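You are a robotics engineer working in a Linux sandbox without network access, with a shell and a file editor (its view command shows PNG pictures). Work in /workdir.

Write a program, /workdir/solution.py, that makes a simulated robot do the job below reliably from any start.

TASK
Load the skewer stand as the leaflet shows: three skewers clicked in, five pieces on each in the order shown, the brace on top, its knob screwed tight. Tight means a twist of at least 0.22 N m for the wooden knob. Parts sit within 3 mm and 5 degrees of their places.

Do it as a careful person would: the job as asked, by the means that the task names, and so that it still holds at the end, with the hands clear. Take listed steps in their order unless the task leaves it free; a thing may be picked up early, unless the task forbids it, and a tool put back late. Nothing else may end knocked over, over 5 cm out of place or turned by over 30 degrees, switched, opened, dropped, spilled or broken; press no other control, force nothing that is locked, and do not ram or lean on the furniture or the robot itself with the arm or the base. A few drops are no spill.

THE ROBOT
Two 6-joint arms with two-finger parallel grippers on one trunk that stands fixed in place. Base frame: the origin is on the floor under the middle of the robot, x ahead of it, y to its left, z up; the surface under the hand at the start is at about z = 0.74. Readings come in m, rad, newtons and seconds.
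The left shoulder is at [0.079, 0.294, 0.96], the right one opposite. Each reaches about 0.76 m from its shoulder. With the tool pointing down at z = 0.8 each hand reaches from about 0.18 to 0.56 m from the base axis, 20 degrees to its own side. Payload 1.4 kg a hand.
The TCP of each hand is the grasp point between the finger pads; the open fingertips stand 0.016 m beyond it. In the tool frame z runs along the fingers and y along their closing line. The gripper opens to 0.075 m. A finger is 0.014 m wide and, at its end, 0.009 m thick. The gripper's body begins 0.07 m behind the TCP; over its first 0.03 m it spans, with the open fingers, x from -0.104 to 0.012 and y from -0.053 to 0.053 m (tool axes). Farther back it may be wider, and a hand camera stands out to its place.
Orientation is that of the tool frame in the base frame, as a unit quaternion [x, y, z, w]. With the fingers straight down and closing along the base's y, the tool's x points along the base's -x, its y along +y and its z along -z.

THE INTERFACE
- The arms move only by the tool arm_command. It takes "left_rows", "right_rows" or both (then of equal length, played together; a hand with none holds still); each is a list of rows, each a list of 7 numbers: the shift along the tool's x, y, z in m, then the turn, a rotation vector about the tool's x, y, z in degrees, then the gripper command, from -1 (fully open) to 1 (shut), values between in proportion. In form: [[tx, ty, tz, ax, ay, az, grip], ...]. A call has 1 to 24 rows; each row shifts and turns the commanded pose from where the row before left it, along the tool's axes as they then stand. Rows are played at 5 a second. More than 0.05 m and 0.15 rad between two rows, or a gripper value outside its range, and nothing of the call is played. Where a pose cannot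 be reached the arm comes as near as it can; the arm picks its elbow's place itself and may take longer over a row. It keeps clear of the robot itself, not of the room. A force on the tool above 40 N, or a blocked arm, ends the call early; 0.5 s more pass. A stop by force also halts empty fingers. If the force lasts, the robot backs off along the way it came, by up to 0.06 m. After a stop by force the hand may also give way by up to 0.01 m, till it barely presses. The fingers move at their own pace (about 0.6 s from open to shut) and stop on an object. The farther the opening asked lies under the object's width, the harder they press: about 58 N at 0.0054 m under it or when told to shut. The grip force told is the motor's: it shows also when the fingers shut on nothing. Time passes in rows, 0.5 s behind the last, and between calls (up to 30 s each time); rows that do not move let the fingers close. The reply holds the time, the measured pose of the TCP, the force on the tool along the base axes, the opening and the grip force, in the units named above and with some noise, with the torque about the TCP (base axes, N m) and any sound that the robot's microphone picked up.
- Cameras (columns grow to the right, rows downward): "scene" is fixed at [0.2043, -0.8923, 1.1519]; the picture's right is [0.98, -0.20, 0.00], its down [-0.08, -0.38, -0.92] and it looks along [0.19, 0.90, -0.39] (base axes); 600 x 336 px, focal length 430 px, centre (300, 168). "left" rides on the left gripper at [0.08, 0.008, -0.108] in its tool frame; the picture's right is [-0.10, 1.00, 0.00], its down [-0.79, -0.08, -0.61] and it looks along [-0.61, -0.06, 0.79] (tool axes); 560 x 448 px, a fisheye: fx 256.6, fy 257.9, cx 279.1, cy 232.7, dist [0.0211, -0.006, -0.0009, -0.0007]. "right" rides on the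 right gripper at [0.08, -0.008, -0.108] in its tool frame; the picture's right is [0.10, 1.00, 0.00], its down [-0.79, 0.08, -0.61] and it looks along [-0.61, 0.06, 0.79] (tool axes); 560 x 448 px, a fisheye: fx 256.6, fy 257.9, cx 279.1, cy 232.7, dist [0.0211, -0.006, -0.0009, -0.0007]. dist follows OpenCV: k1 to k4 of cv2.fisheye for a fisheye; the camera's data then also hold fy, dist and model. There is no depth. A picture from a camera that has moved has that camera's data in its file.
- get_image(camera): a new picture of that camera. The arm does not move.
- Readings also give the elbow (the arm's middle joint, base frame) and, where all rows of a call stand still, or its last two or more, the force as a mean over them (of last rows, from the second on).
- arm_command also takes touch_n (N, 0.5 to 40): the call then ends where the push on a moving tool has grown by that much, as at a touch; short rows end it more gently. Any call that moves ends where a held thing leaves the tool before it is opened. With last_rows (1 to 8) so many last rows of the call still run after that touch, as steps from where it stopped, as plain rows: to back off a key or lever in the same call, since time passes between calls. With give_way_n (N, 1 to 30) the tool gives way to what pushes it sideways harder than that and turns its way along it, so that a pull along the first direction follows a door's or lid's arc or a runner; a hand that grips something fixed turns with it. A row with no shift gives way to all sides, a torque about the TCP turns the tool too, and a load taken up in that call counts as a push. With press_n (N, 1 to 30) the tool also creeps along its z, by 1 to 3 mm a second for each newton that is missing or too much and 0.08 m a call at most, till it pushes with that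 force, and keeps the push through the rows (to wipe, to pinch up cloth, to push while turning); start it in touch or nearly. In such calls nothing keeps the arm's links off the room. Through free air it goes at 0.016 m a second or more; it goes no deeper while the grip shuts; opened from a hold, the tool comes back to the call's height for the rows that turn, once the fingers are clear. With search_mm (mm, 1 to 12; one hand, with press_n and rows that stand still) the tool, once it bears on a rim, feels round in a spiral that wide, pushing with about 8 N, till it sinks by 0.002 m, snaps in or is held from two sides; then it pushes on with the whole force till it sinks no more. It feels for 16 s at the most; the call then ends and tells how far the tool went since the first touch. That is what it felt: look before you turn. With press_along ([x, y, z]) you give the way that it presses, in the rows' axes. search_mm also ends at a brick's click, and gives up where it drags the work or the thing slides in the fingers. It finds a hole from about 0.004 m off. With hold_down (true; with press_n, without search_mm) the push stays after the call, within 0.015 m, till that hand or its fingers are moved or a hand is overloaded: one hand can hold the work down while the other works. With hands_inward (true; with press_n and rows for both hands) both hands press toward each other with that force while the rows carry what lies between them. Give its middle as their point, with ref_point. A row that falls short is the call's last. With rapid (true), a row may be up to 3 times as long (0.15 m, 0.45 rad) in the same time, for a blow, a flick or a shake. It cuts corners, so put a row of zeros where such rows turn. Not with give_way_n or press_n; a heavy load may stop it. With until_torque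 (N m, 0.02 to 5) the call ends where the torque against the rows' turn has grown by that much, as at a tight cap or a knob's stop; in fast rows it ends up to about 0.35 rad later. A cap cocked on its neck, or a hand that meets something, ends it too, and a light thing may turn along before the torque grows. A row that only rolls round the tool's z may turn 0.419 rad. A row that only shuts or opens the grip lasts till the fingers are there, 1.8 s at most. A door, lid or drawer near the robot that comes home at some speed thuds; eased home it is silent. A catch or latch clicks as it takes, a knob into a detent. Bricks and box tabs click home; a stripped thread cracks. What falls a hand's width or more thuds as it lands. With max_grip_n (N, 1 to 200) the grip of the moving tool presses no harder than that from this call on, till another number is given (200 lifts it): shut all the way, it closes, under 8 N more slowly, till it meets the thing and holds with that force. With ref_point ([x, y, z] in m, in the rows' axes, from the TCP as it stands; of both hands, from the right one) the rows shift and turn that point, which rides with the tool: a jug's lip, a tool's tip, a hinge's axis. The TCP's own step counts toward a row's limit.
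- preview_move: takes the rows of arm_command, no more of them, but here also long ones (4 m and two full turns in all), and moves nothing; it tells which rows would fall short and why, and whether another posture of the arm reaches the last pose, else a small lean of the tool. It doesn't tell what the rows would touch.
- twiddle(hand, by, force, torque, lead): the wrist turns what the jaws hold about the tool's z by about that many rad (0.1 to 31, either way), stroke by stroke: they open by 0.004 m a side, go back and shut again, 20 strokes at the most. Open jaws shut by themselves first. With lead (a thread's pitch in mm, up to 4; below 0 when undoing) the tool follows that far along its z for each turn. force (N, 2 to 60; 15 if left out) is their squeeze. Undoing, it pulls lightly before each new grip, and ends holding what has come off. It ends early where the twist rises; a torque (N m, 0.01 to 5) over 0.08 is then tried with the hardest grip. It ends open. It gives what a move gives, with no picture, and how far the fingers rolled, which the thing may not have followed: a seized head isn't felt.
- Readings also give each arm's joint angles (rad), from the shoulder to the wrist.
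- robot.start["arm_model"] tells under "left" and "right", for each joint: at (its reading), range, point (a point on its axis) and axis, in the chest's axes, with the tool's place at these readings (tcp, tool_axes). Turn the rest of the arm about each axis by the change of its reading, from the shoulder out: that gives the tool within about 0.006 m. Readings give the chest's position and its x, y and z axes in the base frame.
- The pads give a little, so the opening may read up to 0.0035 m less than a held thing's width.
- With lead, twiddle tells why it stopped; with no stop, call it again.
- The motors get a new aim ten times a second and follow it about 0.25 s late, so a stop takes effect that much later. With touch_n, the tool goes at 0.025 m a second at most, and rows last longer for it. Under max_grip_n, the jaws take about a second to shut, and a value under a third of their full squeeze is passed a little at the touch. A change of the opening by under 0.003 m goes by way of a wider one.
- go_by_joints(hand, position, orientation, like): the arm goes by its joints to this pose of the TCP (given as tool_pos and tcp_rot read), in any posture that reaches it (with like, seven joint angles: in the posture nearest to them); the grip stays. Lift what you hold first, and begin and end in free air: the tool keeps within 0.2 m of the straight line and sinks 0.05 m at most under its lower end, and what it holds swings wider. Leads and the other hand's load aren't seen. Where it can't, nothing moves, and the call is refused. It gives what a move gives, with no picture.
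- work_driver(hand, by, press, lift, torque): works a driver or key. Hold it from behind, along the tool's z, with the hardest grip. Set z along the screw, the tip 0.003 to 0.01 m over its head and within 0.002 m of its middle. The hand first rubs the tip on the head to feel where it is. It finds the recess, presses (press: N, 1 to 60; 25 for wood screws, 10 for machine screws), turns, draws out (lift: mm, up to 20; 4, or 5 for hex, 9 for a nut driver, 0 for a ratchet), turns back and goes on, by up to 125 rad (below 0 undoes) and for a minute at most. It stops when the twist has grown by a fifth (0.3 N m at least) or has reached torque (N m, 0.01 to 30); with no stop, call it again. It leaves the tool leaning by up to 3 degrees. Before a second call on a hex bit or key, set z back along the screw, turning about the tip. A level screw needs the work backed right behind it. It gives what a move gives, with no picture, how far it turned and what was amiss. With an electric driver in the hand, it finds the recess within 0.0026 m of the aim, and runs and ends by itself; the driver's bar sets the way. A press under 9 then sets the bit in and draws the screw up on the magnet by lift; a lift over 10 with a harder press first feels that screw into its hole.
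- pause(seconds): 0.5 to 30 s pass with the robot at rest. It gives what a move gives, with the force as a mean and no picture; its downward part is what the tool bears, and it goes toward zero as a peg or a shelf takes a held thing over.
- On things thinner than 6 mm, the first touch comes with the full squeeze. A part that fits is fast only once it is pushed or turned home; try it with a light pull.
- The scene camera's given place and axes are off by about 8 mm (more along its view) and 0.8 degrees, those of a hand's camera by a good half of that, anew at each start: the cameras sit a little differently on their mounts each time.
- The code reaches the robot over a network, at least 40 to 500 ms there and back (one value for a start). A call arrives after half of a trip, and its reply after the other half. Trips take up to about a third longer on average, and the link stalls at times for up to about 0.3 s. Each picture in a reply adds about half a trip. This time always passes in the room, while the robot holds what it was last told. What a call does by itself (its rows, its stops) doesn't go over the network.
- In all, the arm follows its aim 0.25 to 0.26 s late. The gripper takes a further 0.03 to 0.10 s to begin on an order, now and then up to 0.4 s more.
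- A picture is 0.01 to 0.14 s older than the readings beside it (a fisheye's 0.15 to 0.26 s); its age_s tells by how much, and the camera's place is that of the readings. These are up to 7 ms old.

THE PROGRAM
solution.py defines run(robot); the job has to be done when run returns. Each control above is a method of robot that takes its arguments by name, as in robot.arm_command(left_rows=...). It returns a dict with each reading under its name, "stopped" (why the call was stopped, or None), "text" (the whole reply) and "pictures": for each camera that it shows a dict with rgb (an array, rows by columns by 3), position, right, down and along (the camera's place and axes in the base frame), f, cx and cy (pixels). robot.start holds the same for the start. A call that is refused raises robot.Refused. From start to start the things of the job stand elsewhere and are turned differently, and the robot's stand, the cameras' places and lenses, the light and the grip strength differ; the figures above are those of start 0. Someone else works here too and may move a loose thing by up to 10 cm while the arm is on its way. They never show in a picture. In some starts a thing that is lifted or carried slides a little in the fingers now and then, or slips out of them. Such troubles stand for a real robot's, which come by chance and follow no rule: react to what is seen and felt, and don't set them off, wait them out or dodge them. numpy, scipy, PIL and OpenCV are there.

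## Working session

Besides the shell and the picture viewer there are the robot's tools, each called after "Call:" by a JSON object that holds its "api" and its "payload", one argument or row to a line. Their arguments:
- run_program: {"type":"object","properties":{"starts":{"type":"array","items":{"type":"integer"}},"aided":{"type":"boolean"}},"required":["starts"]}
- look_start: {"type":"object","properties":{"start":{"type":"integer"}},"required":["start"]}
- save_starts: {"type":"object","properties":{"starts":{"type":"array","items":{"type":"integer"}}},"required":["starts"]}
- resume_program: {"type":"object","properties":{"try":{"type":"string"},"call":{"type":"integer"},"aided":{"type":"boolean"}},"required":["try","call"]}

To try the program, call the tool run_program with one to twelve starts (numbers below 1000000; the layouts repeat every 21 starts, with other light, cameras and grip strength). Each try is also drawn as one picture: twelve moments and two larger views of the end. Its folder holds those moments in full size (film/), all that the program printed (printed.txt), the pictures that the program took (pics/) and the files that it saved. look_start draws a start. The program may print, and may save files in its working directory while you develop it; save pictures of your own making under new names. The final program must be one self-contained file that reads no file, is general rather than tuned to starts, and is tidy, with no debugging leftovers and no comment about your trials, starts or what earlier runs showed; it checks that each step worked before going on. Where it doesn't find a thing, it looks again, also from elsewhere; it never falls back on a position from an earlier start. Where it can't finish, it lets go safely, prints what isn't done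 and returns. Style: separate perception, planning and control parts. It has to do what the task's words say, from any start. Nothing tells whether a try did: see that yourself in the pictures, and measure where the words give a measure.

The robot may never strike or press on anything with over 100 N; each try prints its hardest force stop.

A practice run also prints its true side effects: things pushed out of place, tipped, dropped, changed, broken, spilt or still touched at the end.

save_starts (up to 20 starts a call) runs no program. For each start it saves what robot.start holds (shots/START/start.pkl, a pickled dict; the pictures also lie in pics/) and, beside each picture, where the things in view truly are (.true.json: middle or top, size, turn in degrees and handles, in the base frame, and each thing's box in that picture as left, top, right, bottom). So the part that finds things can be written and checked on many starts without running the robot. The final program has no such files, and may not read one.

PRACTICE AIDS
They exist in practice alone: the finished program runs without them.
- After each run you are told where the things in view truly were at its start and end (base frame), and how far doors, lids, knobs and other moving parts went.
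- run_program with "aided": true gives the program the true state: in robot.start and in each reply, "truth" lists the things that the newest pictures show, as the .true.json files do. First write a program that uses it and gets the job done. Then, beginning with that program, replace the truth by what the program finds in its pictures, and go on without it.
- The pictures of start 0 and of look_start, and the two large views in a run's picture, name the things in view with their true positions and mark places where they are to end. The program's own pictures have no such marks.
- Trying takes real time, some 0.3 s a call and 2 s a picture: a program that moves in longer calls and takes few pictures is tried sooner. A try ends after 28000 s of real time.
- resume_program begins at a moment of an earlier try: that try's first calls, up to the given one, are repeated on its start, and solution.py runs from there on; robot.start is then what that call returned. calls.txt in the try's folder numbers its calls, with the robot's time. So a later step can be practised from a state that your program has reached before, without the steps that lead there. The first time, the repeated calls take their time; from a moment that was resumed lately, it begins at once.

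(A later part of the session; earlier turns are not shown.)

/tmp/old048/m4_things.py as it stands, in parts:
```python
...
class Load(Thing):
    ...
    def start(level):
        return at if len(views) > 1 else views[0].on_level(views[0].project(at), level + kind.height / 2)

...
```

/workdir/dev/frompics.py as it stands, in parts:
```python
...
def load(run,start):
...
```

```bash
cd /workdir/dev; cat m7_job.py
```

```text
# ======================================================================================
# The job
# ======================================================================================

# Hand, place, azimuth and tilt (degrees) of the poses from which the table is surveyed.
LOOKOUTS = [("left", 0.28, 0.26, 1.0, -10, 0), ("right", 0.30, -0.40, 0.99, 0, 0), ("right", 0.44, -0.34, 0.98, 20, 12),
            ("right", 0.42, -0.12, 0.99, 45, 15), ("right", 0.30, -0.17, 1.0, 15, 0), ("right", 0.27, -0.27, 0.90, 35, 10),
            ("right", 0.27, -0.42, 0.99, -15, 0), ("left", 0.46, 0.22, 0.98, -10, 15), ("left", 0.48, 0.20, 0.87, -30, 25),
            ("left", 0.31, 0.14, 0.87, -40, 12), ("left", 0.30, 0.10, 0.99, -40, 10), ("left", 0.40, 0.0, 0.99, -45, 22)]
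# Changes of the joint angles by which further rounds see the table from elsewhere.
VARIATIONS = np.array([[0, 0, 0, 0, 0, 0], [0.12, -0.05, 0, -0.2, 0, 0.15], [-0.12, -0.1, -0.1, 0.1, 0, -0.15]])
PARKS = {"left": Pose([0.28, 0.36, 0.99], leaning(0.0, 0.0)), "right": Pose([0.27, -0.42, 0.99], leaning(-15 * DEG, 0.0))}

# How a kind is handled: the grip force, how exactly it is aimed, how far aside it is tried next,
# the force that counts as a touch, and how far beyond its place it is pushed.
Handling = collections.namedtuple("Handling", "grip tolerance aside touch push")
HANDLING = {**{kind: Handling(25, 1.2 * MM, 3 * MM, 9, 0) for kind in PIECES},
            SKEWER: Handling(200, 0.8 * MM, 2.5 * MM, 15, 15 * MM),
            BRACE: Handling(200, 0.6 * MM, 1.2 * MM, 8, 5 * MM),
            KNOB: Handling(200, 0.6 * MM, 1.6 * MM, 8, 4 * MM)}
CLEARANCE = 7 * MM
PITCH = 1.25 * MM
TIGHT = 0.33
PATIENCE = 30
# What the fits raise when a picture shows nothing of what they expect.
MISREADINGS = (ValueError, IndexError, ArithmeticError, cv2.error)


class Setback(Exception):
    """A step that didn't work and has to be begun anew."""


class Surprise(Setback):
    """A setback after which the whole table has to be looked over again."""


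class Job:
    def __init__(self, robot):
        readings = dict(robot.start)
        self.robot = robot  #DEV
        self.hands = {side: Hand(robot, side, readings) for side in ("left", "right")}
        self.kins = {side: hand.kin for side, hand in self.hands.items()}
        self.lookouts = [(self.hands[side], self.kins[side].inverse(Pose(place, leaning(azimuth * DEG, tilt * DEG)))[0])
                         for side, *place, azimuth, tilt in LOOKOUTS]
        self.variations = itertools.cycle(VARIATIONS)
        self.scene, self.tight, self.knocks, self.blanks = None, False, 0, 0

    # ---- The steps in their order ----

    def work(self):
        self.survey()
        self.load_stand()

    def load_stand(self):
        tries = collections.Counter()
        while not self.tight:
            kind = self.scene.next_kind or KNOB
            tries[kind] += 1
            if tries[kind] > PATIENCE:
                raise Setback(f"no headway with the {kind.name}")
            if self.blanks > len(VARIATIONS):
                raise Setback(f"no {kind.name} is to be had")
            if self.knocks > 2:
                raise Setback("something unseen is in the way")
            try:
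                self.advance()
            except Setback as setback:
                print(f"Setback with the {kind.name}: {setback}")
                self.recover(isinstance(setback, Surprise))
            except MISREADINGS as fault:
                import traceback; traceback.print_exc()  #DEV
                print(f"Lost track of the {kind.name}: {fault}")
                self.recover(True)

    def advance(self):
        """Moves one thing, as a rule onto the stand; when all are there, tightens the knob."""
        scene, kind = self.scene, self.scene.next_kind
        hand = next((hand for hand in self.hands.values() if hand.load), None)
        transfer = homing(self.kins, {side: hand.kin for side, hand in self.hands.items() if not hand.load}, scene)
        if transfer:
            self.carry_stand(self.hands[transfer.side], transfer)
        elif hand:
            hand.retries += 1
            again = hand.load.kind is SKEWER and hand.retries % 3
            self.bring(hand, open_goals(scene, kind) if again else table_goals(scene, hand.load.kind))
        elif kind is None:
            self.tighten()
        else:
            transfer = next_transfer(self.kins, scene, kind)
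            self.blanks = 0 if transfer else self.blanks + 1
            if transfer is None:
                raise Surprise("there is no way to take it" if scene.of_kind(kind) else "it isn't to be seen")
            print('[%d %.0fs]' % (self.robot.n, self.hands['left'].readings['clock']), transfer.thing.kind.name, transfer.side, transfer.thing.pose.p / MM, 'to', transfer.end.p / MM, 'cost %.2f' % transfer.cost, 'tilt %.0f hold %.0f' % (angle_between(transfer.grasp.axis, -UP) / DEG, np.arcsin(-transfer.hold.R[2, 0]) / DEG))  #DEV
            self.pick(self.hands[transfer.side], transfer)
            self.bring(self.hands[transfer.side], [transfer.goal])

    def recover(self, look_round):
        """Gets the hands clear after a setback, and forgets a load that has gone."""
        for hand in self.hands.values():
            if hand.load and not hand.grips(hand.load.kind):
                hand.load, look_round = None, True
            for _ in range(6):
                if min(Obstacles(self.scene).arm_gaps(hand.kin, hand.q, hand.spheres())) < 0.01:
                    hand.line(hand.tool.shifted(0.025 * UP), touch_n=15)
        if look_round:
            self.search()

    def finish(self):
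        """Puts down whatever is still held and takes the hands away."""
        for hand in [*self.hands.values()] * 3:
            with contextlib.suppress(Setback, *MISREADINGS):
                if hand.load and hand.grips(hand.load.kind):
                    self.bring(hand, table_goals(self.scene, hand.load.kind))
            with contextlib.suppress(Setback):
                self.park(hand)

    def not_done(self):
        if self.scene is None:
            return ["everything"]
        lacking = [f"{self.scene.lacking(kind)} x {kind.name}" for kind in WANTED if self.scene.lacking(kind)]
        return lacking + ["tightening the knob"] * (not self.tight)

    # ---- Looking ----

    def survey(self):
        """Looks the table over with both hands, and from that finds the cameras' and the arms' errors and the scene."""
        for rounds_left, variation in zip((2, 1, 0), VARIATIONS):
            views = []
            for hand, posture in self.lookouts:
                hand.kin.error = 0 * hand.kin.error
                hand.through([posture + variation / 3])
                views.append(hand.look())
            for hand in self.hands.values():
                own = [view for view in views if view.kin is hand.kin]
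                hand.mount = fit_mount(own)
                for view in own:
                    view.remount(hand.mount)
            stand, boards, steady = calibrate(views)
            if len(boards) == len(BOARD_SIZES) and (steady or not rounds_left):
                self.scene = Scene(views, stand, boards)
                print('survey', self.robot.n, 'stand', stand.p / MM, {k.name: len(self.scene.of_kind(k)) for k in WANTED})  #DEV
                return
        raise Setback("the stand and the boards weren't found")

    def search(self):
        """Looks the table over again, each time from other places, and finds the stand and all loose things anew."""
        views, variation = [], next(self.variations)
        for hand, posture in sorted(self.lookouts, key=lambda lookout: lookout[0].side):
            with contextlib.suppress(Setback):
                hand.opening = hand.opening if hand.load else hand.WIDEST
                self.travel(hand, self.clear_posture(hand, posture + variation))
                self.robot.tag = 'search'  #DEV
                views.append(hand.past_the_load(hand.look()))
        if views:
            self.scene.renew(views)
        print('search', self.robot.n, len(views), {k.name: len(self.scene.of_kind(k)) for k in WANTED})  #DEV

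    def clear_posture(self, hand, posture):
        """The posture, or one a little higher at which the hand is well clear of everything."""
        postures, room = hand.kin.readings_for(hand.kin.true_pose(posture).shifted(np.outer([0, 0.03, 0.06], UP)))
        clear = (room > 0.03) & (np.min(Obstacles(self.scene).arm_gaps(hand.kin, postures, hand.spheres()), 0) > 0.025)
        if not clear.any():
            raise Setback("there is no room to look from there")
        return postures[clear.argmax()]

    def see_stand(self, hand, view):
        stand = self.scene.stand_in(hand.past_the_load(view))
        if stand is None:
            raise Surprise("the stand doesn't show as it should")
        return stand

    def see_load(self, hand, view):
        """Updates how the load sits in the jaws."""
        self.check(hand)
        fit = fit_in_hand(self.scene.past_the_post(view, hand.foot) if hand.load.kind is SKEWER else view, hand.load)
        print('    in hand', (view.tool.inverse().point(fit.pose.p) - hand.load.taken.p) / MM, fit.x[3:] / DEG, 'agree %.2f' % fit.agreement)  #DEV
        if fit.agreement > (0.5 if hand.load.kind is SKEWER else 0.25):
            hand.load.pose = view.tool.inverse() @ fit.pose

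    # ---- Moving ----

    def check(self, hand, stopped=None):
        if hand.load and not hand.grips(hand.load.kind):
            raise Surprise("it slipped out of the jaws")
        if stopped and "passed its limit" in stopped:
            self.knocks += 1
            raise Surprise(stopped)
        if stopped:
            raise (Surprise if stopped == LEANT else Setback)(stopped)

    def move(self, hand, posture):
        for margin in (0.028, 0.016, 0.008):
            way = route(hand.kin, hand.q, posture, Obstacles(self.scene), hand.spheres(), margin)
            if way is not None:
                return self.check(hand, hand.through(way, 1.5 * margin))
        raise Setback("no free way")

    def park(self, hand):
        if norm(hand.tool.p - PARKS[hand.side].p) > 0.03:
            self.move(hand, hand.kin.readings_for(PARKS[hand.side])[0])

    def travel(self, hand, posture):
        """Moves a hand through free air, with the other one out of the way."""
        for other in self.hands.values():
            if other is not hand:
                self.park(other)
        self.move(hand, posture)

    # ---- Taking ----

    def pick(self, hand, transfer):
        scene, thing, kind = self.scene, transfer.thing, transfer.thing.kind
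        thing.pose = kind.like(thing.pose, transfer.grasp @ transfer.hold.inverse())
        hold = thing.pose.inverse() @ transfer.grasp
        hand.opening = kind.opening
        scene.tried.append(transfer.grasp)
        self.travel(hand, hand.kin.readings_for(backed_off(transfer.grasp, HOVER))[0])
        self.robot.tag = 'hover ' + kind.name  #DEV
        view = hand.look()
        scene.update(view)
        seen = thing in scene.loose and scene.examine(view, thing)
        if thing not in scene.loose:
            raise Setback("it isn't where it was")
        grasp = thing.pose @ hold
        moved = norm(grasp.p - transfer.grasp.p) > 0.015 or angle_between(grasp.axis, transfer.grasp.axis) > 15 * DEG
        if moved or np.isinf(grasping(hand.kin, Obstacles(scene, [thing]), kind, grasp[None], -LEAST)[0]):
            raise Setback("it lies otherwise than it seemed")
        seen = self.reach(hand, Thing(kind, seen), hold)
        held = hand.tool.inverse() @ seen
        hand.jaws(0, max_grip_n=HANDLING[kind].grip)
        print('    gap %.1f' % (hand.gap / MM), 'held', (held.p - hold.inverse().p) / MM)  #DEV
        if not hand.grips(kind):
            hand.jaws(kind.opening)
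            hand.line(backed_off(hand.tool, HOVER))
            raise Setback("the jaws missed it")
        hand.load, hand.retries = Load(kind, squared(kind, held, hand.gap), bumped=not thing.in_holder), 0
        scene.loose.remove(thing)
        self.check(hand, hand.line(hand.tool.shifted(LIFT * UP)))

    def reach(self, hand, thing, hold):
        """Brings the open jaws round a thing, and returns its pose as seen from there.

        If they are stopped, it tries once more with their wide side farther from the table.
        """
        for hold in (hold, hold @ Pose([3 * MM, 0, 0])):
            grasp = thing.pose @ hold
            self.check(hand, hand.line(backed_off(grasp, 0.022)))
            hand.centre(grasp)
            hand.close_in(grasp)
            landed = hand.read("contact_force")[2] > 4
            slack = np.array([6, 6, 12] if thing.fallen else [4, 6, 9 if landed and thing.kind in PIECES else 6]) * MM
            self.robot.tag = 'at ' + thing.kind.name  #DEV
            thing = Thing(thing.kind, self.scene.between_jaws(hand.look(), thing))
            grasp = thing.pose @ hold
            print('    short', hand.short_of(grasp) / MM, hand.read('contact_force'))  #DEV
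            if thing.kind in PIECES and abs(hand.short_of(grasp)).max() < 2.5 * MM:
                return thing.pose
            if hand.short_of(grasp)[2] < slack[2] + 3 * MM:
                hand.centre(grasp)
                if abs(hand.short_of(grasp)[2]) > 3 * MM and not (landed and thing.fallen):
                    hand.close_in(grasp)
                    hand.centre(grasp)
                if np.all(abs(hand.short_of(grasp)) < slack):
                    return thing.pose
        hand.line(backed_off(hand.tool, HOVER))
        raise Setback("the jaws don't get round it")

    def carry_stand(self, hand, transfer):
        """Lifts the stand by its stud and sets it down at the transfer's end."""
        print('[%d] carry stand' % self.robot.n, hand.side, self.scene.stand.p / MM, 'to', transfer.end.p / MM, 'turn %.0f' % (turn_vector(transfer.end.R @ self.scene.stand.R.T)[2] / DEG), 'cost %.2f' % transfer.cost, 'tilt %.0f' % (angle_between(transfer.grasp.axis, -UP) / DEG))  #DEV
        hand.opening = STUD.opening
        self.scene.tried.append(transfer.grasp)
        self.travel(hand, hand.kin.readings_for(backed_off(transfer.grasp, HOVER))[0])
        self.robot.tag = 'hover stud'  #DEV
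        stand = self.see_stand(hand, hand.look())
        hand.line(stand @ transfer.hold, touch_n=12)
        hand.centre(stand @ transfer.hold)
        hand.jaws(0, max_grip_n=200)
        print('    gap %.1f' % (hand.gap / MM), 'err', (hand.tool.p - (stand @ transfer.hold).p) / MM, hand.read('contact_force'))  #DEV
        if hand.grips(STUD):
            carry = transfer.end @ self.scene.stand.inverse()
            first, last = hand.tool, carry @ hand.tool
            for stop in (first.shifted(LIFT * UP), last.shifted(LIFT * UP), last):
                hand.line(stop, touching=True)
                print('    carried', (hand.tool.p - stop.p) / MM, hand.read('contact_force'), 'gap %.1f' % (hand.gap / MM))  #DEV
            self.scene = self.scene.with_stand_at(transfer.end)
        hand.jaws(STUD.opening)
        hand.line(backed_off(hand.tool, 0.04))
        self.search()

    # ---- Placing ----

    def bring(self, hand, goals):
        """Takes the load to the best of the goals and leaves it there."""
        kind, obstacles, hold = hand.load.kind, Obstacles(self.scene), hand.load.pose.inverse()
        for least in (LEAST, -2 * LEAST):
            options = [(*(column[0] for column in placing(hand.kin, obstacles, kind, hold[None], goal, least)), goal)
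                       for goal in goals]
            first, last, cost, goal = min(options, key=lambda option: option[2], default=(None, None, np.inf, None))
            if np.isfinite(cost):
                break
        else:
            raise Setback("it can't be put there as it is held")
        self.travel(hand, hand.kin.readings_for(first @ hold)[0])
        if goal.seat is None:
            self.set_down(hand, last)
        else:
            self.fit_on(hand, goal, (last.p - (self.scene.stand @ goal.seat).p)[2])

    def let_go(self, hand):
        kind, hand.load = hand.load.kind, None
        hand.jaws(kind.opening)
        self.check(hand, hand.line(backed_off(hand.tool, 0.04)))

    def set_down(self, hand, pose):
        kind = hand.load.kind
        self.robot.tag = 'set down ' + kind.name  #DEV
        self.see_load(hand, hand.look())
        for _ in range(2):
            if (hand.tool @ hand.load.pose).p[2] > pose.p[2] + 4 * MM:
                hand.line(pose.shifted(-3 * MM * UP) @ hand.load.pose.inverse(), touching=True, touch_n=8)
        self.check(hand)
        print('    set down', ((hand.tool @ hand.load.pose).p - pose.p) / MM)  #DEV
        self.scene.loose.append(Thing(kind, rested(kind, pose)))
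        self.let_go(hand)

    def align(self, hand, goal, aside):
        """Sets the load's foot over its mate, or by aside (away from the camera, to its right) off it; returns where."""
        kind = hand.load.kind
        tolerance = HANDLING[kind].tolerance
        for _ in range(5):
            self.robot.tag = 'over ' + kind.name  #DEV
            view = hand.look()
            self.see_load(hand, view)
            if kind not in PIECES and hand.load.askew:
                hand.load = Load(kind, hand.load.pose, bumped=True)
                raise Setback("it sits askew in the jaws")
            seat = self.see_stand(hand, view) @ goal.seat
            ahead = unit((hand.foot - view.pose.p) * [1, 1, 0])
            mouth = seat.point((goal.mouth - goal.seat.p[2]) * UP) + aside @ [ahead, np.cross(ahead, UP)]
            pose, miss = hand.tool @ hand.load.pose, mouth - hand.foot_at(hand.dipped(mouth[2]))
            yaw = bearing(seat.R[:, 0]) if kind is BRACE else None
            print('    miss', miss[:2] / MM, 'height %.1f lean %.1f' % ((hand.foot - mouth)[2] / MM, angle_between(pose.axis, UP) / DEG))  #DEV
            lean = angle_between(pose.axis, UP) > (5 if kind in PIECES else 3) * DEG
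            if lean or hand.foot[2] - mouth[2] > 16 * MM or norm(miss[:2]) > 7 * MM:
                if hand.foot[2] < mouth[2] + 2 * MM:
                    hand.line(hand.tool.shifted((mouth[2] + CLEARANCE - hand.foot[2]) * UP))
                R = turn_onto(pose.axis, UP) @ pose.R
                R = R if yaw is None else about(2, wrap(yaw - bearing(R[:, 0]), kind.symmetry)) @ R
                self.check(hand, hand.line(Pose(mouth + CLEARANCE * UP - kind.foot, R) @ hand.load.pose.inverse()))
                hand.aim_at(mouth, 2 * tolerance, yaw)
            else:
                hand.aim_at(mouth, tolerance, yaw)
                if norm(miss[:2]) < 4 * tolerance:
                    break
        return mouth

    def fit_on(self, hand, goal, rise):
        """Puts the load on its mate, lets go of it at rise above its seat, and sees that it is there."""
        scene, kind = self.scene, hand.load.kind
        depth = goal.mouth - goal.seat.p[2] - kind.foot[2] - rise
        for aside in np.array([(0, 0), (0, 0), (1, 0), (-1, 0), (0, 1), (0, -1), (2, 0), (-2, 0)]) * HANDLING[kind].aside:
            mouth = self.align(hand, goal, aside)
            entered = self.enter(hand, mouth, depth)
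            self.check(hand)
            if entered:
                break
            hand.load = Load(kind, hand.load.pose, bumped=True)
            hand.relax()
            hand.line(hand.tool.shifted((mouth[2] + CLEARANCE + 3 * MM - hand.foot[2]) * UP))
        else:
            raise Setback("it doesn't go on")
        thing = Thing(kind, goal.seat.shifted(rise * UP * (kind is KNOB)))
        scene.fitted.append(thing)
        hand.heard = ""
        self.let_go(hand)
        self.robot.tag = 'done ' + kind.name  #DEV
        if "pop" in hand.heard or not scene.shows(hand.look(), thing):
            scene.fitted.remove(thing)
            if not kind.skin:
                scene.loose.append(Thing(kind, scene.stand @ thing.pose))
            raise Surprise("it didn't stay in its place")

    def enter(self, hand, mouth, depth):
        """Lowers the load onto its mate; returns whether it went on. Friction in the arm may feign a touch."""
        kind, handling = hand.load.kind, HANDLING[hand.load.kind]
        hand.heard = ""
        hand.dip(mouth[2] - 6 * MM, touching=True)
        print('    dipped %.1f' % ((mouth[2] - hand.foot[2]) / MM), 'off', (hand.foot - mouth)[:2] / MM, 'F', hand.read('contact_force'))  #DEV
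        if kind is KNOB:
            return self.start_thread(hand, mouth)
        if kind is SKEWER and hand.foot[2] > mouth[2] and hand.read("contact_force")[2] > 3.5:
            return False
        reached = -np.inf
        for _ in range(4):
            before, force = reached, handling.touch * (1.7 if reached > 7 * MM else 1)
            reached = hand.lower(mouth, depth + handling.push, force)
            if self.is_home(hand, reached - depth) or reached < before + 1.5 * MM:
                break
        threaded = kind in PIECES and reached > kind.height + 4 * MM
        return (threaded or self.is_home(hand, reached - depth)) and norm((hand.foot - mouth)[:2]) < 0.01

    @staticmethod
    def is_home(hand, beyond):
        if hand.load.kind is SKEWER:
            return "snap" in hand.heard or "click" in hand.heard
        return beyond > (-8 * MM if hand.load.kind in PIECES else -3.5 * MM)

    def start_thread(self, hand, mouth):
        """Turns the knob under a light push; returns whether it has sunk onto the stud."""
        before, tool = hand.foot[2], hand.tool.shifted(mouth - (LEAD_IN + 3 * MM) * UP - hand.foot)
        hand.spin(tool, mouth, -110 * DEG, touching=True)
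        after = hand.foot[2]
        print('    thread: below mouth %.1f then %.1f' % ((mouth[2] - before) / MM, (mouth[2] - after) / MM), hand.read('contact_force'))  #DEV
        if mouth[2] - after > (3 * MM if before - after > 3.5 * MM else 4.5 * MM):
            return True
        hand.relax()
        stopped = hand.line(hand.tool.shifted(0.012 * UP), touching=True)
        print('    pulled %.1f' % ((hand.foot[2] - after) / MM), hand.read('contact_force'))  #DEV
        if hand.foot[2] - after < 4.5 * MM and not stopped:
            hand.line(hand.tool.shifted(-MM * UP), touching=True)
            return True
        hand.spin(hand.tool, mouth, 110 * DEG)
        return False

    # ---- Tightening ----

    def tighten(self):
        """Screws the knob down stroke by stroke, and measures the twist that it bears."""
        scene, knob = self.scene, self.scene.fitted[-1]
        planned = (scene.stand @ knob.pose).p
        stroke = best_stroke(self.kins, scene, planned)
        if stroke is None:
            raise Setback("no hand can turn it")
        hand, first, angle = self.hands[stroke[0]], *stroke[1:]
        hand.opening = KNOB.opening
        self.travel(hand, hand.kin.readings_for(first.shifted(0.02 * UP))[0])
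        self.robot.tag = 'tighten'  #DEV
        view = hand.look()
        centre = (self.see_stand(hand, view) @ knob.pose).p
        first = first.shifted(centre - planned)
        print('[%d] tighten' % self.robot.n, hand.side, 'angle %.2f tilt %.0f' % (angle, angle_between(first.axis, -UP) / DEG), centre / MM)  #DEV
        self.check(hand, hand.line(first))
        for _ in range(int(44 / angle) + 1):
            hand.jaws(0, max_grip_n=200)
            if not hand.grips(KNOB):
                scene.fitted.remove(knob)
                break
            sink = np.clip(knob.pose.p[2] + KNOB.foot[2] - BRACE_TOP, 0, PITCH * angle / (2 * np.pi))
            stopped = hand.spin(first, centre, -angle, sink, touching=True, until_torque=0.3)
            print('    stroke', (hand.tool.p - TABLE * UP) / MM, 'F', hand.read('contact_force'), 'M', hand.read('moment'))  #DEV
            first, knob.pose = first.shifted(-sink * UP), knob.pose.shifted(-sink * UP)
            self.tight = bool(stopped) and hand.wind_up(centre, TIGHT) > TIGHT
            if self.tight:
                hand.spin(hand.tool, centre, 0.005)
                break
            hand.jaws(KNOB.opening)
            back = (bearing(first.R[:, 1]) - bearing(hand.tool.R[:, 1]) + 0.3) % (2 * np.pi) - 0.3
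            hand.spin(Pose(centre, about(2, -back)) @ first.shifted(-centre), centre, back, stride=0.04)
        hand.jaws(KNOB.opening)
        hand.line(hand.tool.shifted(0.025 * UP))
        self.robot.tag = 'tight'  #DEV
        hand.look()  #DEV
        if not self.tight:
            raise (Surprise if scene.lacking(KNOB) else Setback)("it doesn't get tight")


def run(robot):
    job = Job(robot)
    try:
        job.work()
    except (Setback, robot.Refused, *MISREADINGS) as trouble:
        import traceback; traceback.print_exc()  #DEV
        print(f"Giving up: {trouble}")
    if job.scene:
        job.finish()
    print("Not done: " + ", ".join(job.not_done()) if job.not_done() else "The stand is loaded and its knob is tight.")
```

```bash
cd /workdir/dev; cat m2_kin.py m6_arm.py
```

```text
# ======================================================================================
# Arm kinematics
# ======================================================================================

class Kinematics:
    """Closed-form kinematics of one arm, with a model of how its true pose differs from its readings."""

    JOINT_AXES = (2, 1, 1, 1, 0, 2)
    SQUARE = np.array([0, 0, np.pi / 2, np.pi / 2, np.pi / 2, 0])
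    ERROR_SPREAD = np.r_[np.array([1.5, 1.5, 1.5, 2.5, 2.5, 4.0, 0.3, 0.3, 0.8]) * DEG, [10 * MM] * 3]

    def __init__(self, model, chest):
        self.joints = [i for i, axis in enumerate(model["axis"]) if any(axis)]
        at, limits, points, axes = (np.array(model[k], float)[self.joints]
                                    for k in ("at", "range", "point", "axis"))
        self.low, self.high = limits.T
        self.start = Pose(model["tcp"] + chest, nearest_rotation(np.transpose(model["tool_axes"])))
        carried, hinge, self.sign = Pose(np.zeros(3)), [], np.ones(6)
        for i in range(6):
            hinge.append(carried.point(points[i] + chest))
            self.sign[i] = np.sign(apply(carried.R, axes[i])[self.JOINT_AXES[i]])
            R = turn(unit(axes[i]) * (self.SQUARE[i] - at[i]))
            carried = carried @ Pose((np.eye(3) - R) @ (points[i] + chest), R)
        tool = carried @ self.start
        wrist = np.array([hinge[5][0], hinge[5][1], hinge[4][2]])
        self.base = hinge[0]
        self.links = np.diff([*hinge[:4], wrist], axis=0) * [1, 0, 1]
        self.flange = Pose(tool.p - wrist, tool.R)
        self.error = np.zeros(len(self.ERROR_SPREAD))

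    def _plane(self, q):
        """Joint turns, and shoulder, elbow, forearm's end and wrist in the arm's upright plane."""
        t = (q - self.SQUARE) * self.sign
        pitch = np.concatenate([0 * t[..., :1], np.cumsum(t[..., 1:4], -1)], -1)
        return t, pitch[..., 3], np.cumsum(apply(about(1, pitch), self.links), -2)

    @staticmethod
    def stretch(q):
        """From 0 for a well bent elbow to 1 for one so straight that the arm no longer follows its commands closely."""
        return ramp(q[..., 2], 0.95, 0.55)

    def forward(self, q):
        t, pitch, corners = self._plane(q)
        swing = about(2, t[..., 0])
        R = swing @ about(1, pitch) @ about(0, t[..., 4]) @ about(2, t[..., 5])
        return Pose(self.base + apply(swing, corners[..., 3, :]), R) @ self.flange

    def forearm(self, q):
        """Points along the forearm, the wrist and the motor that stands out ahead of that."""
        t, pitch, corners = self._plane(q)
        blend = np.array([[0, 0.5, 0.5, 0], [0, 0.25, 0.75, 0], [0, 0, 1, 0], [0, 0, 0, 1]])
        motor = corners[..., 3:, :] + about(1, pitch)[..., None, :, 0] * [[0.04], [0.075]]
        return Pose(self.base + self.error[9:], about(2, t[..., 0])).points(np.concatenate([blend @ corners, motor], -2))

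    def inverse(self, tool):
        """Joint angles for tool poses, and how far inside its limits each posture is (below 0: out of reach)."""
        wrist = tool @ self.flange.inverse()
        swing = bearing(wrist.p - self.base)
        M = about(2, -swing) @ wrist.R
        pitch = np.arctan2(M[..., 0, 2], M[..., 2, 2])
        side = -np.arcsin(np.clip(M[..., 1, 2], -1, 1))
        roll = np.arctan2(M[..., 1, 0], M[..., 1, 1])
        d = apply(about(2, -swing), wrist.p - self.base) - self.links[0] - apply(about(1, pitch), self.links[3])
        upper, fore, span = norm(self.links[1]), norm(self.links[2]), norm(d)
        bend = np.arccos(np.clip((span ** 2 - upper ** 2 - fore ** 2) / (2 * upper * fore), -1, 1))
        rest = np.arctan2(self.links[1:3, 0], self.links[1:3, 2])
        shoulder = (np.arctan2(d[..., 0], d[..., 2]) - rest[0]
                    - np.arctan2(fore * np.sin(bend), upper + fore * np.cos(bend)))
        elbow = bend - rest[1] + rest[0]
        t = np.stack([swing, shoulder, elbow, pitch - shoulder - elbow, side, roll], -1)
        q = self.SQUARE + wrap(t) * self.sign
        room = np.minimum(q - self.low, self.high - q).min(-1)
        return q, np.minimum(room, 8 * (upper + fore - span))

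    def body_gap(self, q):
        """How far the gripper and its camera are from where the robot halts them for the sake of its own body."""
        centres = self.forward(q).points([[-0.034, 0, -0.046], [-0.05, 0, -0.056], [0.072, 0, -0.122]])
        outside = centres[..., ::2] - [0.165, 0.86]
        from_stand = norm(np.maximum(outside, 0)) + np.minimum(outside.max(-1), 0) - [0.069, 0.069, 0.022]
        return np.minimum(from_stand.min(-1), norm((centres[..., 2, :] - self.base)[..., :2]) - 0.085)

    def play(self, q, error=None):
        """True joint angles minus readings: fixed offsets, and sag under the arm's own weight."""
        error = self.error if error is None else error
        _, pitch, corners = self._plane(q)
        out = corners[..., 0]
        hand = out[..., 3] - 0.08 * np.sin(pitch)
        centres = np.stack([(out[..., 0] + out[..., 1]) / 2, (out[..., 1] + out[..., 2]) / 2, hand], -1)
        weights = np.triu([[14.0, 10.0, 15.0]] * 3)
        torque = ((centres[..., None, :] - out[..., :3, None]) * weights).sum(-1) - [7.0, 5.5, 0.8]
        sag = np.zeros(np.shape(q))
        sag[..., 1:4] = torque * error[6:9] * self.sign[1:4]
        return error[:6] + sag

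    def true_pose(self, q, error=None):
        error = self.error if error is None else error
        return self.forward(q + self.play(q, error)).shifted(error[9:])

    def readings_for(self, tool):
        """The readings at which the tool truly has the given poses, and the room left to the limits."""
        q, room = self.inverse(tool.shifted(-self.error[9:]))
        q = q - self.play(q - self.play(q))
        return q, np.min([room + 0.05 * (room > 0), self.inverse(self.forward(q))[1], 0.035 + 14 * self.body_gap(q)], 0)


# ======================================================================================
# Control
# ======================================================================================

LEANT = "leant on something"


class Arm:
    """Drives one arm along joint paths, making up for the friction in its joints.

    The joints' commanded angles can't be read: aim is an estimate of them, and doubt its variance.
    """

    DEAD_BAND = np.array([5, 11, 11, 7, 7, 6]) * 1e-3
    WIDEST = 0.075

    def __init__(self, robot, side, readings):
        self.robot, self.side, self.readings = robot, side, readings
        self.kin = Kinematics(readings["arm_model"][side], np.array(readings["chest position"], float))
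        self.aim, self.doubt = self.q, np.full(6, 0.005 ** 2)
        self.opening = self.WIDEST
        self.heard = ""

    def read(self, name):
        return np.array(self.readings[f"{self.side}_{name}"], float)

    @property
    def q(self):
        return self.read("joint angles")[self.kin.joints]

    @property
    def gap(self):
        return float(self.read("finger_gap"))

    def send(self, steps, **options):
        """Plays steps (shift and turn in the tool's axes) with the present opening; returns why it was stopped, or None."""
        grip, rows = float(np.clip(1 - 2 * self.opening / self.WIDEST, -1, 1)), []
        for shift, spin in np.reshape(steps, (-1, 2, 3)):
            count = 1 + int(max(norm(shift) / 0.049, norm(spin) / 0.148))
            rows += [[*map(float, np.r_[turn(-spin * i / count) @ shift, spin / DEG] / count), grip] for i in range(count)]
        for first in range(0, len(rows), 24):
            reply = self.robot.arm_command(**{self.side + "_rows": rows[first:first + 24]}, **options)
            self.readings.update(reply)
            self.heard += " ".join(line for line in reply["text"].splitlines() if line.startswith("heard"))
            for line in reply["text"].splitlines():  #DEV
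                if not line.startswith(('left_', 'right_', 'chest', 'left j', 'right j', 'clock', 'stops so far', 'taken')): print('    >', self.robot.n, line[:110])  #DEV
            stopped = reply["stopped"] or next((words for words in (LEANT, "out of reach") if words in reply["text"]), None)
            if stopped:
                return stopped
        return None

    def jaws(self, opening, **options):
        self.opening = opening
        self.send(np.zeros(6), **options)

    def relax(self):
        """Stops pushing."""
        self.follow(self.q[None], touching=True)

    def paced(self, path, stride):
        """The path cut into rows of at most stride, with a gentle start and end."""
        dense = np.vstack([np.linspace(a, b, 20, endpoint=False) for a, b in zip(path, path[1:])] + [path[-1]])
        tool = self.kin.forward(dense)
        swing = norm(turn_vector(np.swapaxes(tool.R[:-1], 1, 2) @ tool.R[1:]))
        bend = abs(np.diff(dense[:, 2])) / np.interp(self.kin.stretch(dense[1:]), [0, 0.25, 1], [0.16, 0.07, 0.025])
        cost = np.r_[0, np.cumsum(np.max([norm(np.diff(tool.p, axis=0)) / stride, swing / 0.12, bend], 0) + 1e-9)]
        count = int(np.ceil(cost[-1] + 1.2)) if cost[-1] > 0.3 else 1
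        pace = np.ones(count)
        pace[0], pace[-1] = 0.5, 0.3
        at = np.cumsum(pace) / pace.sum() * cost[-1]
        return np.stack([np.interp(at, cost, joint) for joint in dense.T], 1)

    def follow(self, goals, touching=False, **options):
        """Takes the joint readings through goals, one a row; returns why it was stopped, or None.

        A joint moves only once its aim leads it by the dead band, so the aims run ahead of the goals.
        A stretched arm strays, so it is checked after fewer rows. A stop leaves the aim at the tool.
        """
        rows = 6 if self.kin.stretch(goals).max() > 0.25 else 22
        for part in np.array_split(goals, -(-len(goals) // rows)):
            at, aims, run = self.q, [self.aim], np.zeros(6)
            lead, short = self.aim - at, abs(part[-1] - at) < 0.02
            for goal in part:
                step = (goal - at) * (abs(goal - at) > 1e-3)
                at, run = at + step, step + run * (np.sign(step) * run >= 0)
                lead = np.sign(run) * np.maximum(0.9 * self.DEAD_BAND, np.sign(run) * lead * short)
                aims.append(at + lead)
            aimed = self.kin.forward(np.array(aims + aims[-1:]))
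            steps = aimed[:-1].inverse() @ aimed[1:]
            stopped = self.send(np.hstack([steps.p, turn_vector(steps.R)]), **options)
            if stopped:
                self.aim, self.doubt = self.q, np.full(6, 0.01 ** 2)
                return stopped
            self.aim = aims[-1]
            if not touching:
                self.correct_aim(lead, abs(run) > 0.03)
        return None

    def correct_aim(self, lead, moved):
        """In free air, a joint that has moved trails its aim by the dead band, and none by much more."""
        surprise = (self.q + lead - self.aim) * moved
        self.doubt = np.maximum(self.doubt + 0.001 ** 2, surprise ** 2 - 0.007 ** 2)
        gain = self.doubt / (self.doubt + 0.004 ** 2) * moved
        limit = 1.3 * self.DEAD_BAND + 0.006
        self.aim, self.doubt = np.clip(self.aim + gain * surprise, self.q - limit, self.q + limit), self.doubt * (1 - gain)


class Hand(Arm):
    """An arm with its camera and its load (a thing with its pose in the tool frame), moved in terms of true poses."""

    def __init__(self, robot, side, readings):
        super().__init__(robot, side, readings)
        tool = Pose(self.read("tool_pos"), Rotation.from_quat(self.read("tcp_rot")).as_matrix())
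        self.mount = tool.inverse() @ camera_pose(readings["pictures"][side])
        self.load, self.retries = None, 0

    @property
    def tool(self):
        return self.kin.true_pose(self.q)

    @property
    def foot(self):
        """Where the lowest point on the load's axis is."""
        return self.foot_at(self.q)

    def foot_at(self, q):
        return (self.kin.true_pose(q) @ self.load.pose).point(self.load.kind.foot)

    def grips(self, kind):
        return max(kind.width - 5 * MM, 0.4 * kind.width) < self.gap < kind.opening - 8 * MM

    def look(self):
        picture = self.robot.get_image(camera=self.side)["pictures"][self.side]
        return View(picture, self.kin, self.q, self.mount, self.gap)

    def past_the_load(self, view):
        """The view without what the jaws hold."""
        parts = self.load.kind.parts if self.load else []
        return view.without([(view.tool @ self.load.pose).points(1.05 * part.body) for part in parts])

    def spheres(self):
        if self.load is None:
            return hand_spheres(max(self.gap, self.opening))
        return np.vstack([hand_spheres(self.gap), carried_spheres(self.load.kind, self.load.pose)])

    def through(self, postures, stride=0.04):
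        legs = zip([self.q, *postures], postures)
        return self.follow(np.vstack([self.paced(np.array(leg), stride) for leg in legs]))

    def line(self, goal, stride=0.015, **options):
        """Moves the tool straight toward goal, as far as it reaches; returns why it was stopped, or None."""
        fractions = np.linspace(0, 1, 2 + int(norm(goal.p - self.tool.p) / 0.01))[1:]
        path, room = self.kin.readings_for(self.tool.toward(goal, fractions))
        path = path[np.minimum.accumulate(room) > 0.01]
        return self.follow(self.paced(np.vstack([self.q, path]), stride), **options) if len(path) else "out of reach"

    def spin(self, tool, centre, angle, sink=0.0, stride=0.02, **options):
        """Takes the tool from the pose tool round the vertical through centre, sinking by sink on the way."""
        share = np.linspace(0, 1, 3 + int(abs(angle) / 0.15))
        poses = Pose(centre - np.outer(share * sink, UP), about(2, share * angle)) @ tool.shifted(-centre)
        path, room = self.kin.readings_for(poses)
        path = path[np.minimum.accumulate(room) > 0.01]
        return self.follow(self.paced(path, stride), **options) if len(path) > 1 else "out of reach"

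    def nudge(self, point, axes, shift, twist=0.0):
        """Shifts a point of the tool a little along two axes and twists it, with the wrist alone, as that is most exact."""
        probes = self.kin.true_pose(self.q + np.vstack([np.zeros(6), np.eye(6)[3:] * 1e-4]))
        moved = np.c_[probes.point(point) @ axes[:, :2], turn_vector(probes.R @ probes.R[0].T) @ axes[:, 2]]
        weights = np.array([1, 1, 0.064 if twist else 0.002])
        step = np.linalg.lstsq((moved[1:] - moved[0]).T * 1e4 * weights[:, None], np.r_[shift, twist] * weights, rcond=None)[0]
        self.follow(np.array([self.q + np.r_[0, 0, 0, step / max(1, abs(step).max() / 0.1)]]))

    def short_of(self, grasp):
        """How far the jaws have yet to go to grasp, in its axes."""
        return (grasp.point(ANCHOR) - self.tool.point(ANCHOR)) @ grasp.R

    def centre(self, grasp):
        """Sets the jaws on the line along which they come in to grasp."""
        for tolerance in (1.5 * MM, 2 * MM, 2.5 * MM):
            if norm(self.short_of(grasp)[:2]) > tolerance:
                self.nudge(ANCHOR, grasp.R, self.short_of(grasp)[:2])

    def close_in(self, grasp):
        """Takes the jaws to grasp, without turning them, or till they touch something."""
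        self.line(self.tool.shifted(grasp.R @ self.short_of(grasp)), touch_n=12)

    def dipped(self, height):
        """The posture with the load's foot at height. Where the shoulder alone takes it nearly straight there,
        the other joints are left as they are, since every joint that moves adds to the error."""
        drop, way = self.foot[2] - height, self.foot_at(self.q + np.eye(6)[1] * 0.02) - self.foot
        if norm(way[:2]) < 0.35 * abs(way[2]):
            return self.q - np.eye(6)[1] * 0.02 * drop / way[2]
        return self.kin.readings_for(self.tool.shifted(-drop * UP))[0]

    def dip(self, height, **options):
        return self.follow(np.linspace(self.q, self.dipped(height), 4)[1:], **options)

    def aim_at(self, mouth, tolerance, yaw=None):
        """Sets the load, a little above mouth, so that a dip takes its foot there, turned to yaw if that matters."""
        for _ in range(6):
            if not 2.5 * MM < self.foot[2] - mouth[2] < 16 * MM:
                self.dip(mouth[2] + 7 * MM)
            miss = (mouth - self.foot_at(self.dipped(mouth[2])))[:2]
            twist = 0.0 if yaw is None else wrap(yaw - bearing((self.tool @ self.load.pose).R[:, 0]), self.load.kind.symmetry)
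            print('      aim', miss / MM, 'twist %.1f height %.1f' % (twist / DEG, (self.foot[2] - mouth[2]) / MM))  #DEV
            if norm(miss) < tolerance and abs(twist) < 0.7 * DEG:
                break
            self.nudge(self.load.pose.point(self.load.kind.foot), np.eye(3), miss, twist)

    def lower(self, mouth, depth, force):
        """Lowers the load's foot to depth below mouth, or till it meets the force; returns how deep it got."""
        self.line(self.tool.shifted(mouth - depth * UP - self.foot), touching=True, touch_n=force)
        print('    lowered %.1f of %.1f' % ((mouth[2] - self.foot[2]) / MM, depth / MM), 'off', (self.foot - mouth)[:2] / MM, 'F', self.read('contact_force'), 'gap %.1f' % (self.gap / MM))  #DEV
        return mouth[2] - self.foot[2]

    def wind_up(self, centre, torque):
        """Twists what the jaws hold clockwise by small steps; returns the torque that it bears, up to about torque."""
        resting = self.read("moment")[2]
        for _ in range(12):
            self.spin(self.tool, centre, -0.017, touching=True)
            print('      twist %.2f' % (self.read("moment")[2] - resting), self.read("moment"), 'az %.1f' % (bearing(self.tool.R[:, 1]) / DEG))  #DEV
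            if min(self.read("moment")[2], self.read("moment")[2] - resting) > torque:
                break
        return min(self.read("moment")[2], self.read("moment")[2] - resting)
```

```bash
cd /workdir/dev; grep -n "TABLE_SIZE" m*_*.py | head; cat x_prev.py; cat rec.py | head -60; ls /workdir; ls /workdir/tries 2>/dev/null | tail -5; grep -c "out of reach" /workdir/*/05[01]_*/printed.txt | grep -v ":0"
```

```text
m4_things.py:27:TABLE_SIZE = (620, 1200)
m4_things.py:300:    guesses = [best_match(grid, plan * (outside_of(table, TABLE_SIZE, grid) < 0), pattern, 0.095, np.arange(0, 120, 5) * DEG)[1]
m4_things.py:334:        mask = (plan > 0.5) & (outside_of(table, TABLE_SIZE, grid) < 0)
m4_things.py:667:        self.table = find_rectangle(views, "table", 0.0, TABLE_SIZE, 0.006, np.arange(-10, 11) * DEG)[1]
m4_things.py:715:        return outside_of(self.table, TABLE_SIZE, at)
m5_plan.py:62:        self.boxes += [(scene.table @ Pose([0, end * (TABLE_SIZE[1] * MM / 2 + 0.33), 0]), (1, 0.3, 1)) for end in (-1, 1)]
def main(robot):
    job=Job(robot);h=job.hands['left'];kin=h.kin;rng=np.random.default_rng(1);out=[]
    P0=Pose(h.read('tool_pos'),Rotation.from_quat(h.read('tcp_rot')).as_matrix());t0=time.time()
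    while len(out)<700:
        p=np.array([rng.uniform(0.17,0.36),rng.uniform(0.10,0.48),rng.choice([rng.uniform(0.75,0.84),rng.uniform(0.84,0.97)],p=[0.8,0.2])])
        T=Pose(p,leaning(bearing(p-kin.base)+rng.uniform(-1.5,1.5),rng.uniform(-35,55)*DEG))
        q,room=kin.inverse(T)
        if room<0.05 or not -0.005<kin.body_gap(q)<0.04: continue
        mid,room2=kin.inverse(P0.toward(T,np.linspace(0,1,12)))
        if room2.min()<0.02: continue
        s=P0.inverse()@T
        r=robot._r.preview_move(left_rows=[[*map(float,np.r_[s.p,turn_vector(s.R)/DEG]),-1.0]])
        out.append((q,r['text']))
        if len(out)<3: print(q,r['text'])
    pickle.dump(out,open('prev.pkl','wb'));print(time.time()-t0)

# ---- development only ----
import pickle, time, glob as _glob, os as _os
KINDS_ = {k.name: k for k in PIECES + [SKEWER, BRACE, KNOB, STUD]}
def _enc(o):
    if isinstance(o, Pose): return ('@pose', o.p.copy(), o.R.copy())
    if isinstance(o, Kind): return ('@kind', o.name)
    if isinstance(o, Thing): return ('@thing', {k: _enc(v) for k, v in o.__dict__.items()})
    if isinstance(o, list): return [_enc(v) for v in o]
    if isinstance(o, dict): return {k: _enc(v) for k, v in o.items()}
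    if isinstance(o, np.ndarray): return o.copy()
    return o
def _dec(o):
    if isinstance(o, tuple) and o and isinstance(o[0], str):
        if o[0] == '@pose': return Pose(o[1], o[2])
        if o[0] == '@kind': return KINDS_[o[1]]
        if o[0] == '@thing':
            t = Thing.__new__(Load if 'taken' in o[1] else Thing); t.__dict__ = _dec(o[1]); return t
    if isinstance(o, list): return [_dec(v) for v in o]
    if isinstance(o, dict): return {k: _dec(v) for k, v in o.items()}
    return o
def snapshot(job):
    return dict(scene=job.scene and _enc(job.scene.__dict__),
                hands={s: _enc({**{k: v for k, v in h.__dict__.items() if k not in ('robot', 'readings', 'kin')}, 'error': h.kin.error, 'q': h.q, 'gap': h.gap}) for s, h in job.hands.items()})
def restore(job, snap):
    job.scene = Scene.__new__(Scene); job.scene.__dict__ = {'tried': [], **_dec(snap['scene'])}; job.scene.__dict__.setdefault('table', on_table([job.scene.boards['wood'].p[0] + 0.125, -0.035]))
    for s, h in job.hands.items():
        d = _dec(snap['hands'][s]); h.kin.error = d.pop('error'); d.pop('q'); d.pop('gap'); h.__dict__.update(d)
class Rec:
    def __init__(s, robot):
        s._r=robot; s.start=robot.start; s.Refused=robot.Refused; s.log=[('start',{},robot.start)]; s.tag=''; s.saved=0; s.n=0; s.job=None
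    def __getattr__(s,n):
        f=getattr(s._r,n)
        def g(**k):
            s.n+=1
            snap=s.job and snapshot(s.job)
            r=f(**k); s.flush(len(s.log)//70); s.log.append((n,dict(k,tag=s.tag,snap=snap),r)); return r
        return g
    def flush(s,upto):
        for j in range(s.saved,upto):
            pickle.dump(s.log[70*j:70*j+70],open('log_%02d.pkl'%j,'wb')); s.log[70*j:70*j+70]=[None]*len(s.log[70*j:70*j+70]); s.saved=j+1
    def save(s):
        s.log.append(('end',dict(snap=s.job and snapshot(s.job)),{}))
        s.flush((len(s.log)+69)//70)
        import resource; print('peak MB',resource.getrusage(0).ru_maxrss//1000)
def resumed(robot, folder, call):
    """A job in the state it had after the given call of an earlier try."""
    log=[e for f in sorted(_glob.glob('/workdir/runs/%s/log*.pkl'%folder)) for e in pickle.load(open(f,'rb'))]
    now=robot.start; robot.start=log[0][2]; job=Job(robot); readings=job.hands['left'].readings
    for n,k,r in log[1:call+1]:
        if 'clock' in r: readings.update(r)
    restore(job,log[call+1][1]['snap']); robot.log=log[:call+1]; robot.n=call; robot.job=job
    return job
_follow=Arm.follow
def _logged(self,goals,*p,**o):
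    a=(self.q,self.aim-self.q,self.doubt.copy());r=_follow(self,goals,*p,**o)
    self.robot.log[-1][1]['follow']=(self.side,*a,goals,self.q,self.aim-self.q);return r
Arm.follow=_logged
np.set_printoptions(suppress=True,precision=2,linewidth=200)
_run=run
__pycache__
dev
dev_bak_018
dev_bak_026
dev_bak_027
dev_bak_033
dev_bak_037
dev_bak_040
dev_bak_047
dev_bak_048
dev_bak_049
dev_bak_050
final_040.py
final_047.py
final_050.py
pics
runs
shots
solution.py
start0
tab.py
v
/workdir/runs/050_start1002/printed.txt:1
/workdir/runs/050_start1010/printed.txt:1
/workdir/runs/051_start1017/printed.txt:24
```

```bash
cd /workdir/dev; cat kk.py; cat frompics.py; cat lib.py | head -30; python3 - <<'E'
import pickle,glob
f=sorted(glob.glob('/workdir/shots/*/start.pkl'))[0]
s=pickle.load(open(f,'rb'))
for side in ('left','right'):
    print(side, s['arm_model'][side]['range'])
E
```

```text
from off import *
import glob,os,pickle,io,contextlib
from PIL import Image
RUNS=[os.path.basename(f)[2:-4] for f in sorted(glob.glob('/workdir/dev/cache/k_*.pkl'))]
class Run:
    def __init__(s,name):
        s.name=name; d=pickle.load(open(f'/workdir/dev/cache/k_{name}.pkl','rb')); s.__dict__.update(d)
        class F: start=d['start']; tag=''
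        s.job=Job(F())
    def at(s,p,which='snap'):
        snap=p[which] if p['tag']!='survey' else s.first
        restore(s.job,snap); h=s.job.hands[p['side']]; hs=p['snap']['hands'][p['side']]
        v=View(p['pic'],h.kin,hs['q'],h.mount,hs['gap']); v.call=p['call']
        return s.job.scene,h,v
    def tagged(s,*w): return [p for p in s.pics if p['tag'].startswith(w)]
def quiet(): return contextlib.redirect_stdout(io.StringIO())
def cut(im,c,r,out=110): return cv2.resize(cv2.getRectSubPix(np.ascontiguousarray(im),(2*r,2*r),tuple(map(float,c))),(out,out),interpolation=cv2.INTER_AREA if 2*r>out else cv2.INTER_LINEAR)
def grey(a): return np.repeat((np.clip(a,0,1)*255).astype(np.uint8)[...,None],3,2)
def knob2(v):
    wooden=(v.colour('table')*v.free>0.5)
    hue,chroma,light=(np.median(a[wooden]) if wooden.sum()>500 else d for a,d in ((v.hue,48),(v.chroma,0.3),(v.light,0.8)))
    s=(hue-v.hue)/8+(light-v.light)/0.5+(v.chroma-chroma)/0.25
    return v.tinted((14,20,48,54),(0.2,0.28))*ramp(s,1.2,1.9)
from lib import *
import json,pickle,glob,os
from PIL import Image
def load(run,start):
    st=pickle.load(open(f'/workdir/shots/{start}/start.pkl','rb'))
    K={s:Kinematics(st['arm_model'][s],np.array(st['chest position'])) for s in ('left','right')};M={}
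    for s in K: M[s]=Pose(st[s+'_tool_pos'],Rotation.from_quat(st[s+'_tcp_rot']).as_matrix()).inverse()@camera_pose(st['pictures'][s])
    M0=dict(M)
    fs={int(os.path.basename(f)[:3]):f for f in sorted(glob.glob(f'/workdir/runs/{run}/pics/*_[lr]*.png'))}
    def view(n,gap=0.075):
        f=fs[n]; s='left' if 'left' in f else 'right'; p=json.load(open(f[:-4]+'.json')); p['rgb']=np.array(Image.open(f).convert('RGB'))
        q=K[s].inverse(camera_pose(p)@M0[s].inverse())[0]
        v=View(p,K[s],q,M[s],gap); v.side=s; v.n=n; return v
    ns=[n for n in sorted(fs) if n>0]
    V=[view(n) for n in ns[:12]]
    for s in K:
        own=[v for v in V if v.side==s]; M[s]=fit_mount(own)
        for v in own: v.remount(M[s])
    stand,boards,steady=calibrate(V)
    return K,view,Scene(V,stand,boards),ns
import glob as _g
for _f in sorted(_g.glob('/workdir/dev/m[0-9]*.py')): exec(compile(open(_f).read(),_f,'exec'))
from u import *
import time
np.set_printoptions(suppress=True,precision=3,linewidth=200)
def setup(log):
    st=log[0][2];K={s:Kinematics(st['arm_model'][s],np.array(st['chest position'])) for s in ('left','right')};M={}
    for s in K:
        M[s]=Pose(st[s+'_tool_pos'],Rotation.from_quat(st[s+'_tcp_rot']).as_matrix()).inverse()@camera_pose(st['pictures'][s])
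    return K,M
def mkview(p,K,M):
    s=p['side'];q=np.array(p['state'][s+'_joint angles'])[K[s].joints]
    v=View(p,K[s],q,M[s],p['state'][s+'_finger_gap']);v.side=s;v.tag=p.get('tag');v.truth=p.get('truth');return v
def draw(view, items, crop=None, k=2):
    im = cv2.resize(view.image.astype(np.uint8), None, fx=k, fy=k, interpolation=cv2.INTER_CUBIC)
    for uv, col in items:
        for u in np.atleast_2d(uv):
            if np.all(np.abs(u)<5000): cv2.circle(im, (int((u[0] + .5) * k), int((u[1] + .5) * k)), 1 if k>1 else 0, col, -1)
    if crop is not None:
        x, y, r = [int(c * k) for c in crop]; im = cv2.getRectSubPix(im, (2 * r, 2 * r), (x, y))
    else: im=im[:350*k]
    return im
def overlay(v,pose,parts,reach=2):
    P,e,n,ok=trace(v,pose,parts,reach)
    return [(v.project(pose.points(P)),(0,255,255)),(e[ok],(255,0,0))]
def calibrated(log,n=99):
    K,M=setup(log);P=pics(log)
    for sd in K:
        V=[mkview(p,K,M) for p in P[:n] if p['side']==sd and p['state'][sd+'_finger_gap']>0.07]
        if V: M[sd]=fit_mount(V[:6])
left [[-2.58309, 3.01942], [-1.53589, 2.05949], [0.0, 0.0], [0.03491, 3.05433], [-1.53589, 1.53589], [0.03491, 3.10669], [-2.05949, 2.05949]]
right [[-2.58309, 3.01942], [-1.53589, 2.05949], [0.0, 0.0], [0.03491, 3.05433], [-1.53589, 1.53589], [0.03491, 3.10669], [-2.05949, 2.05949]]
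```

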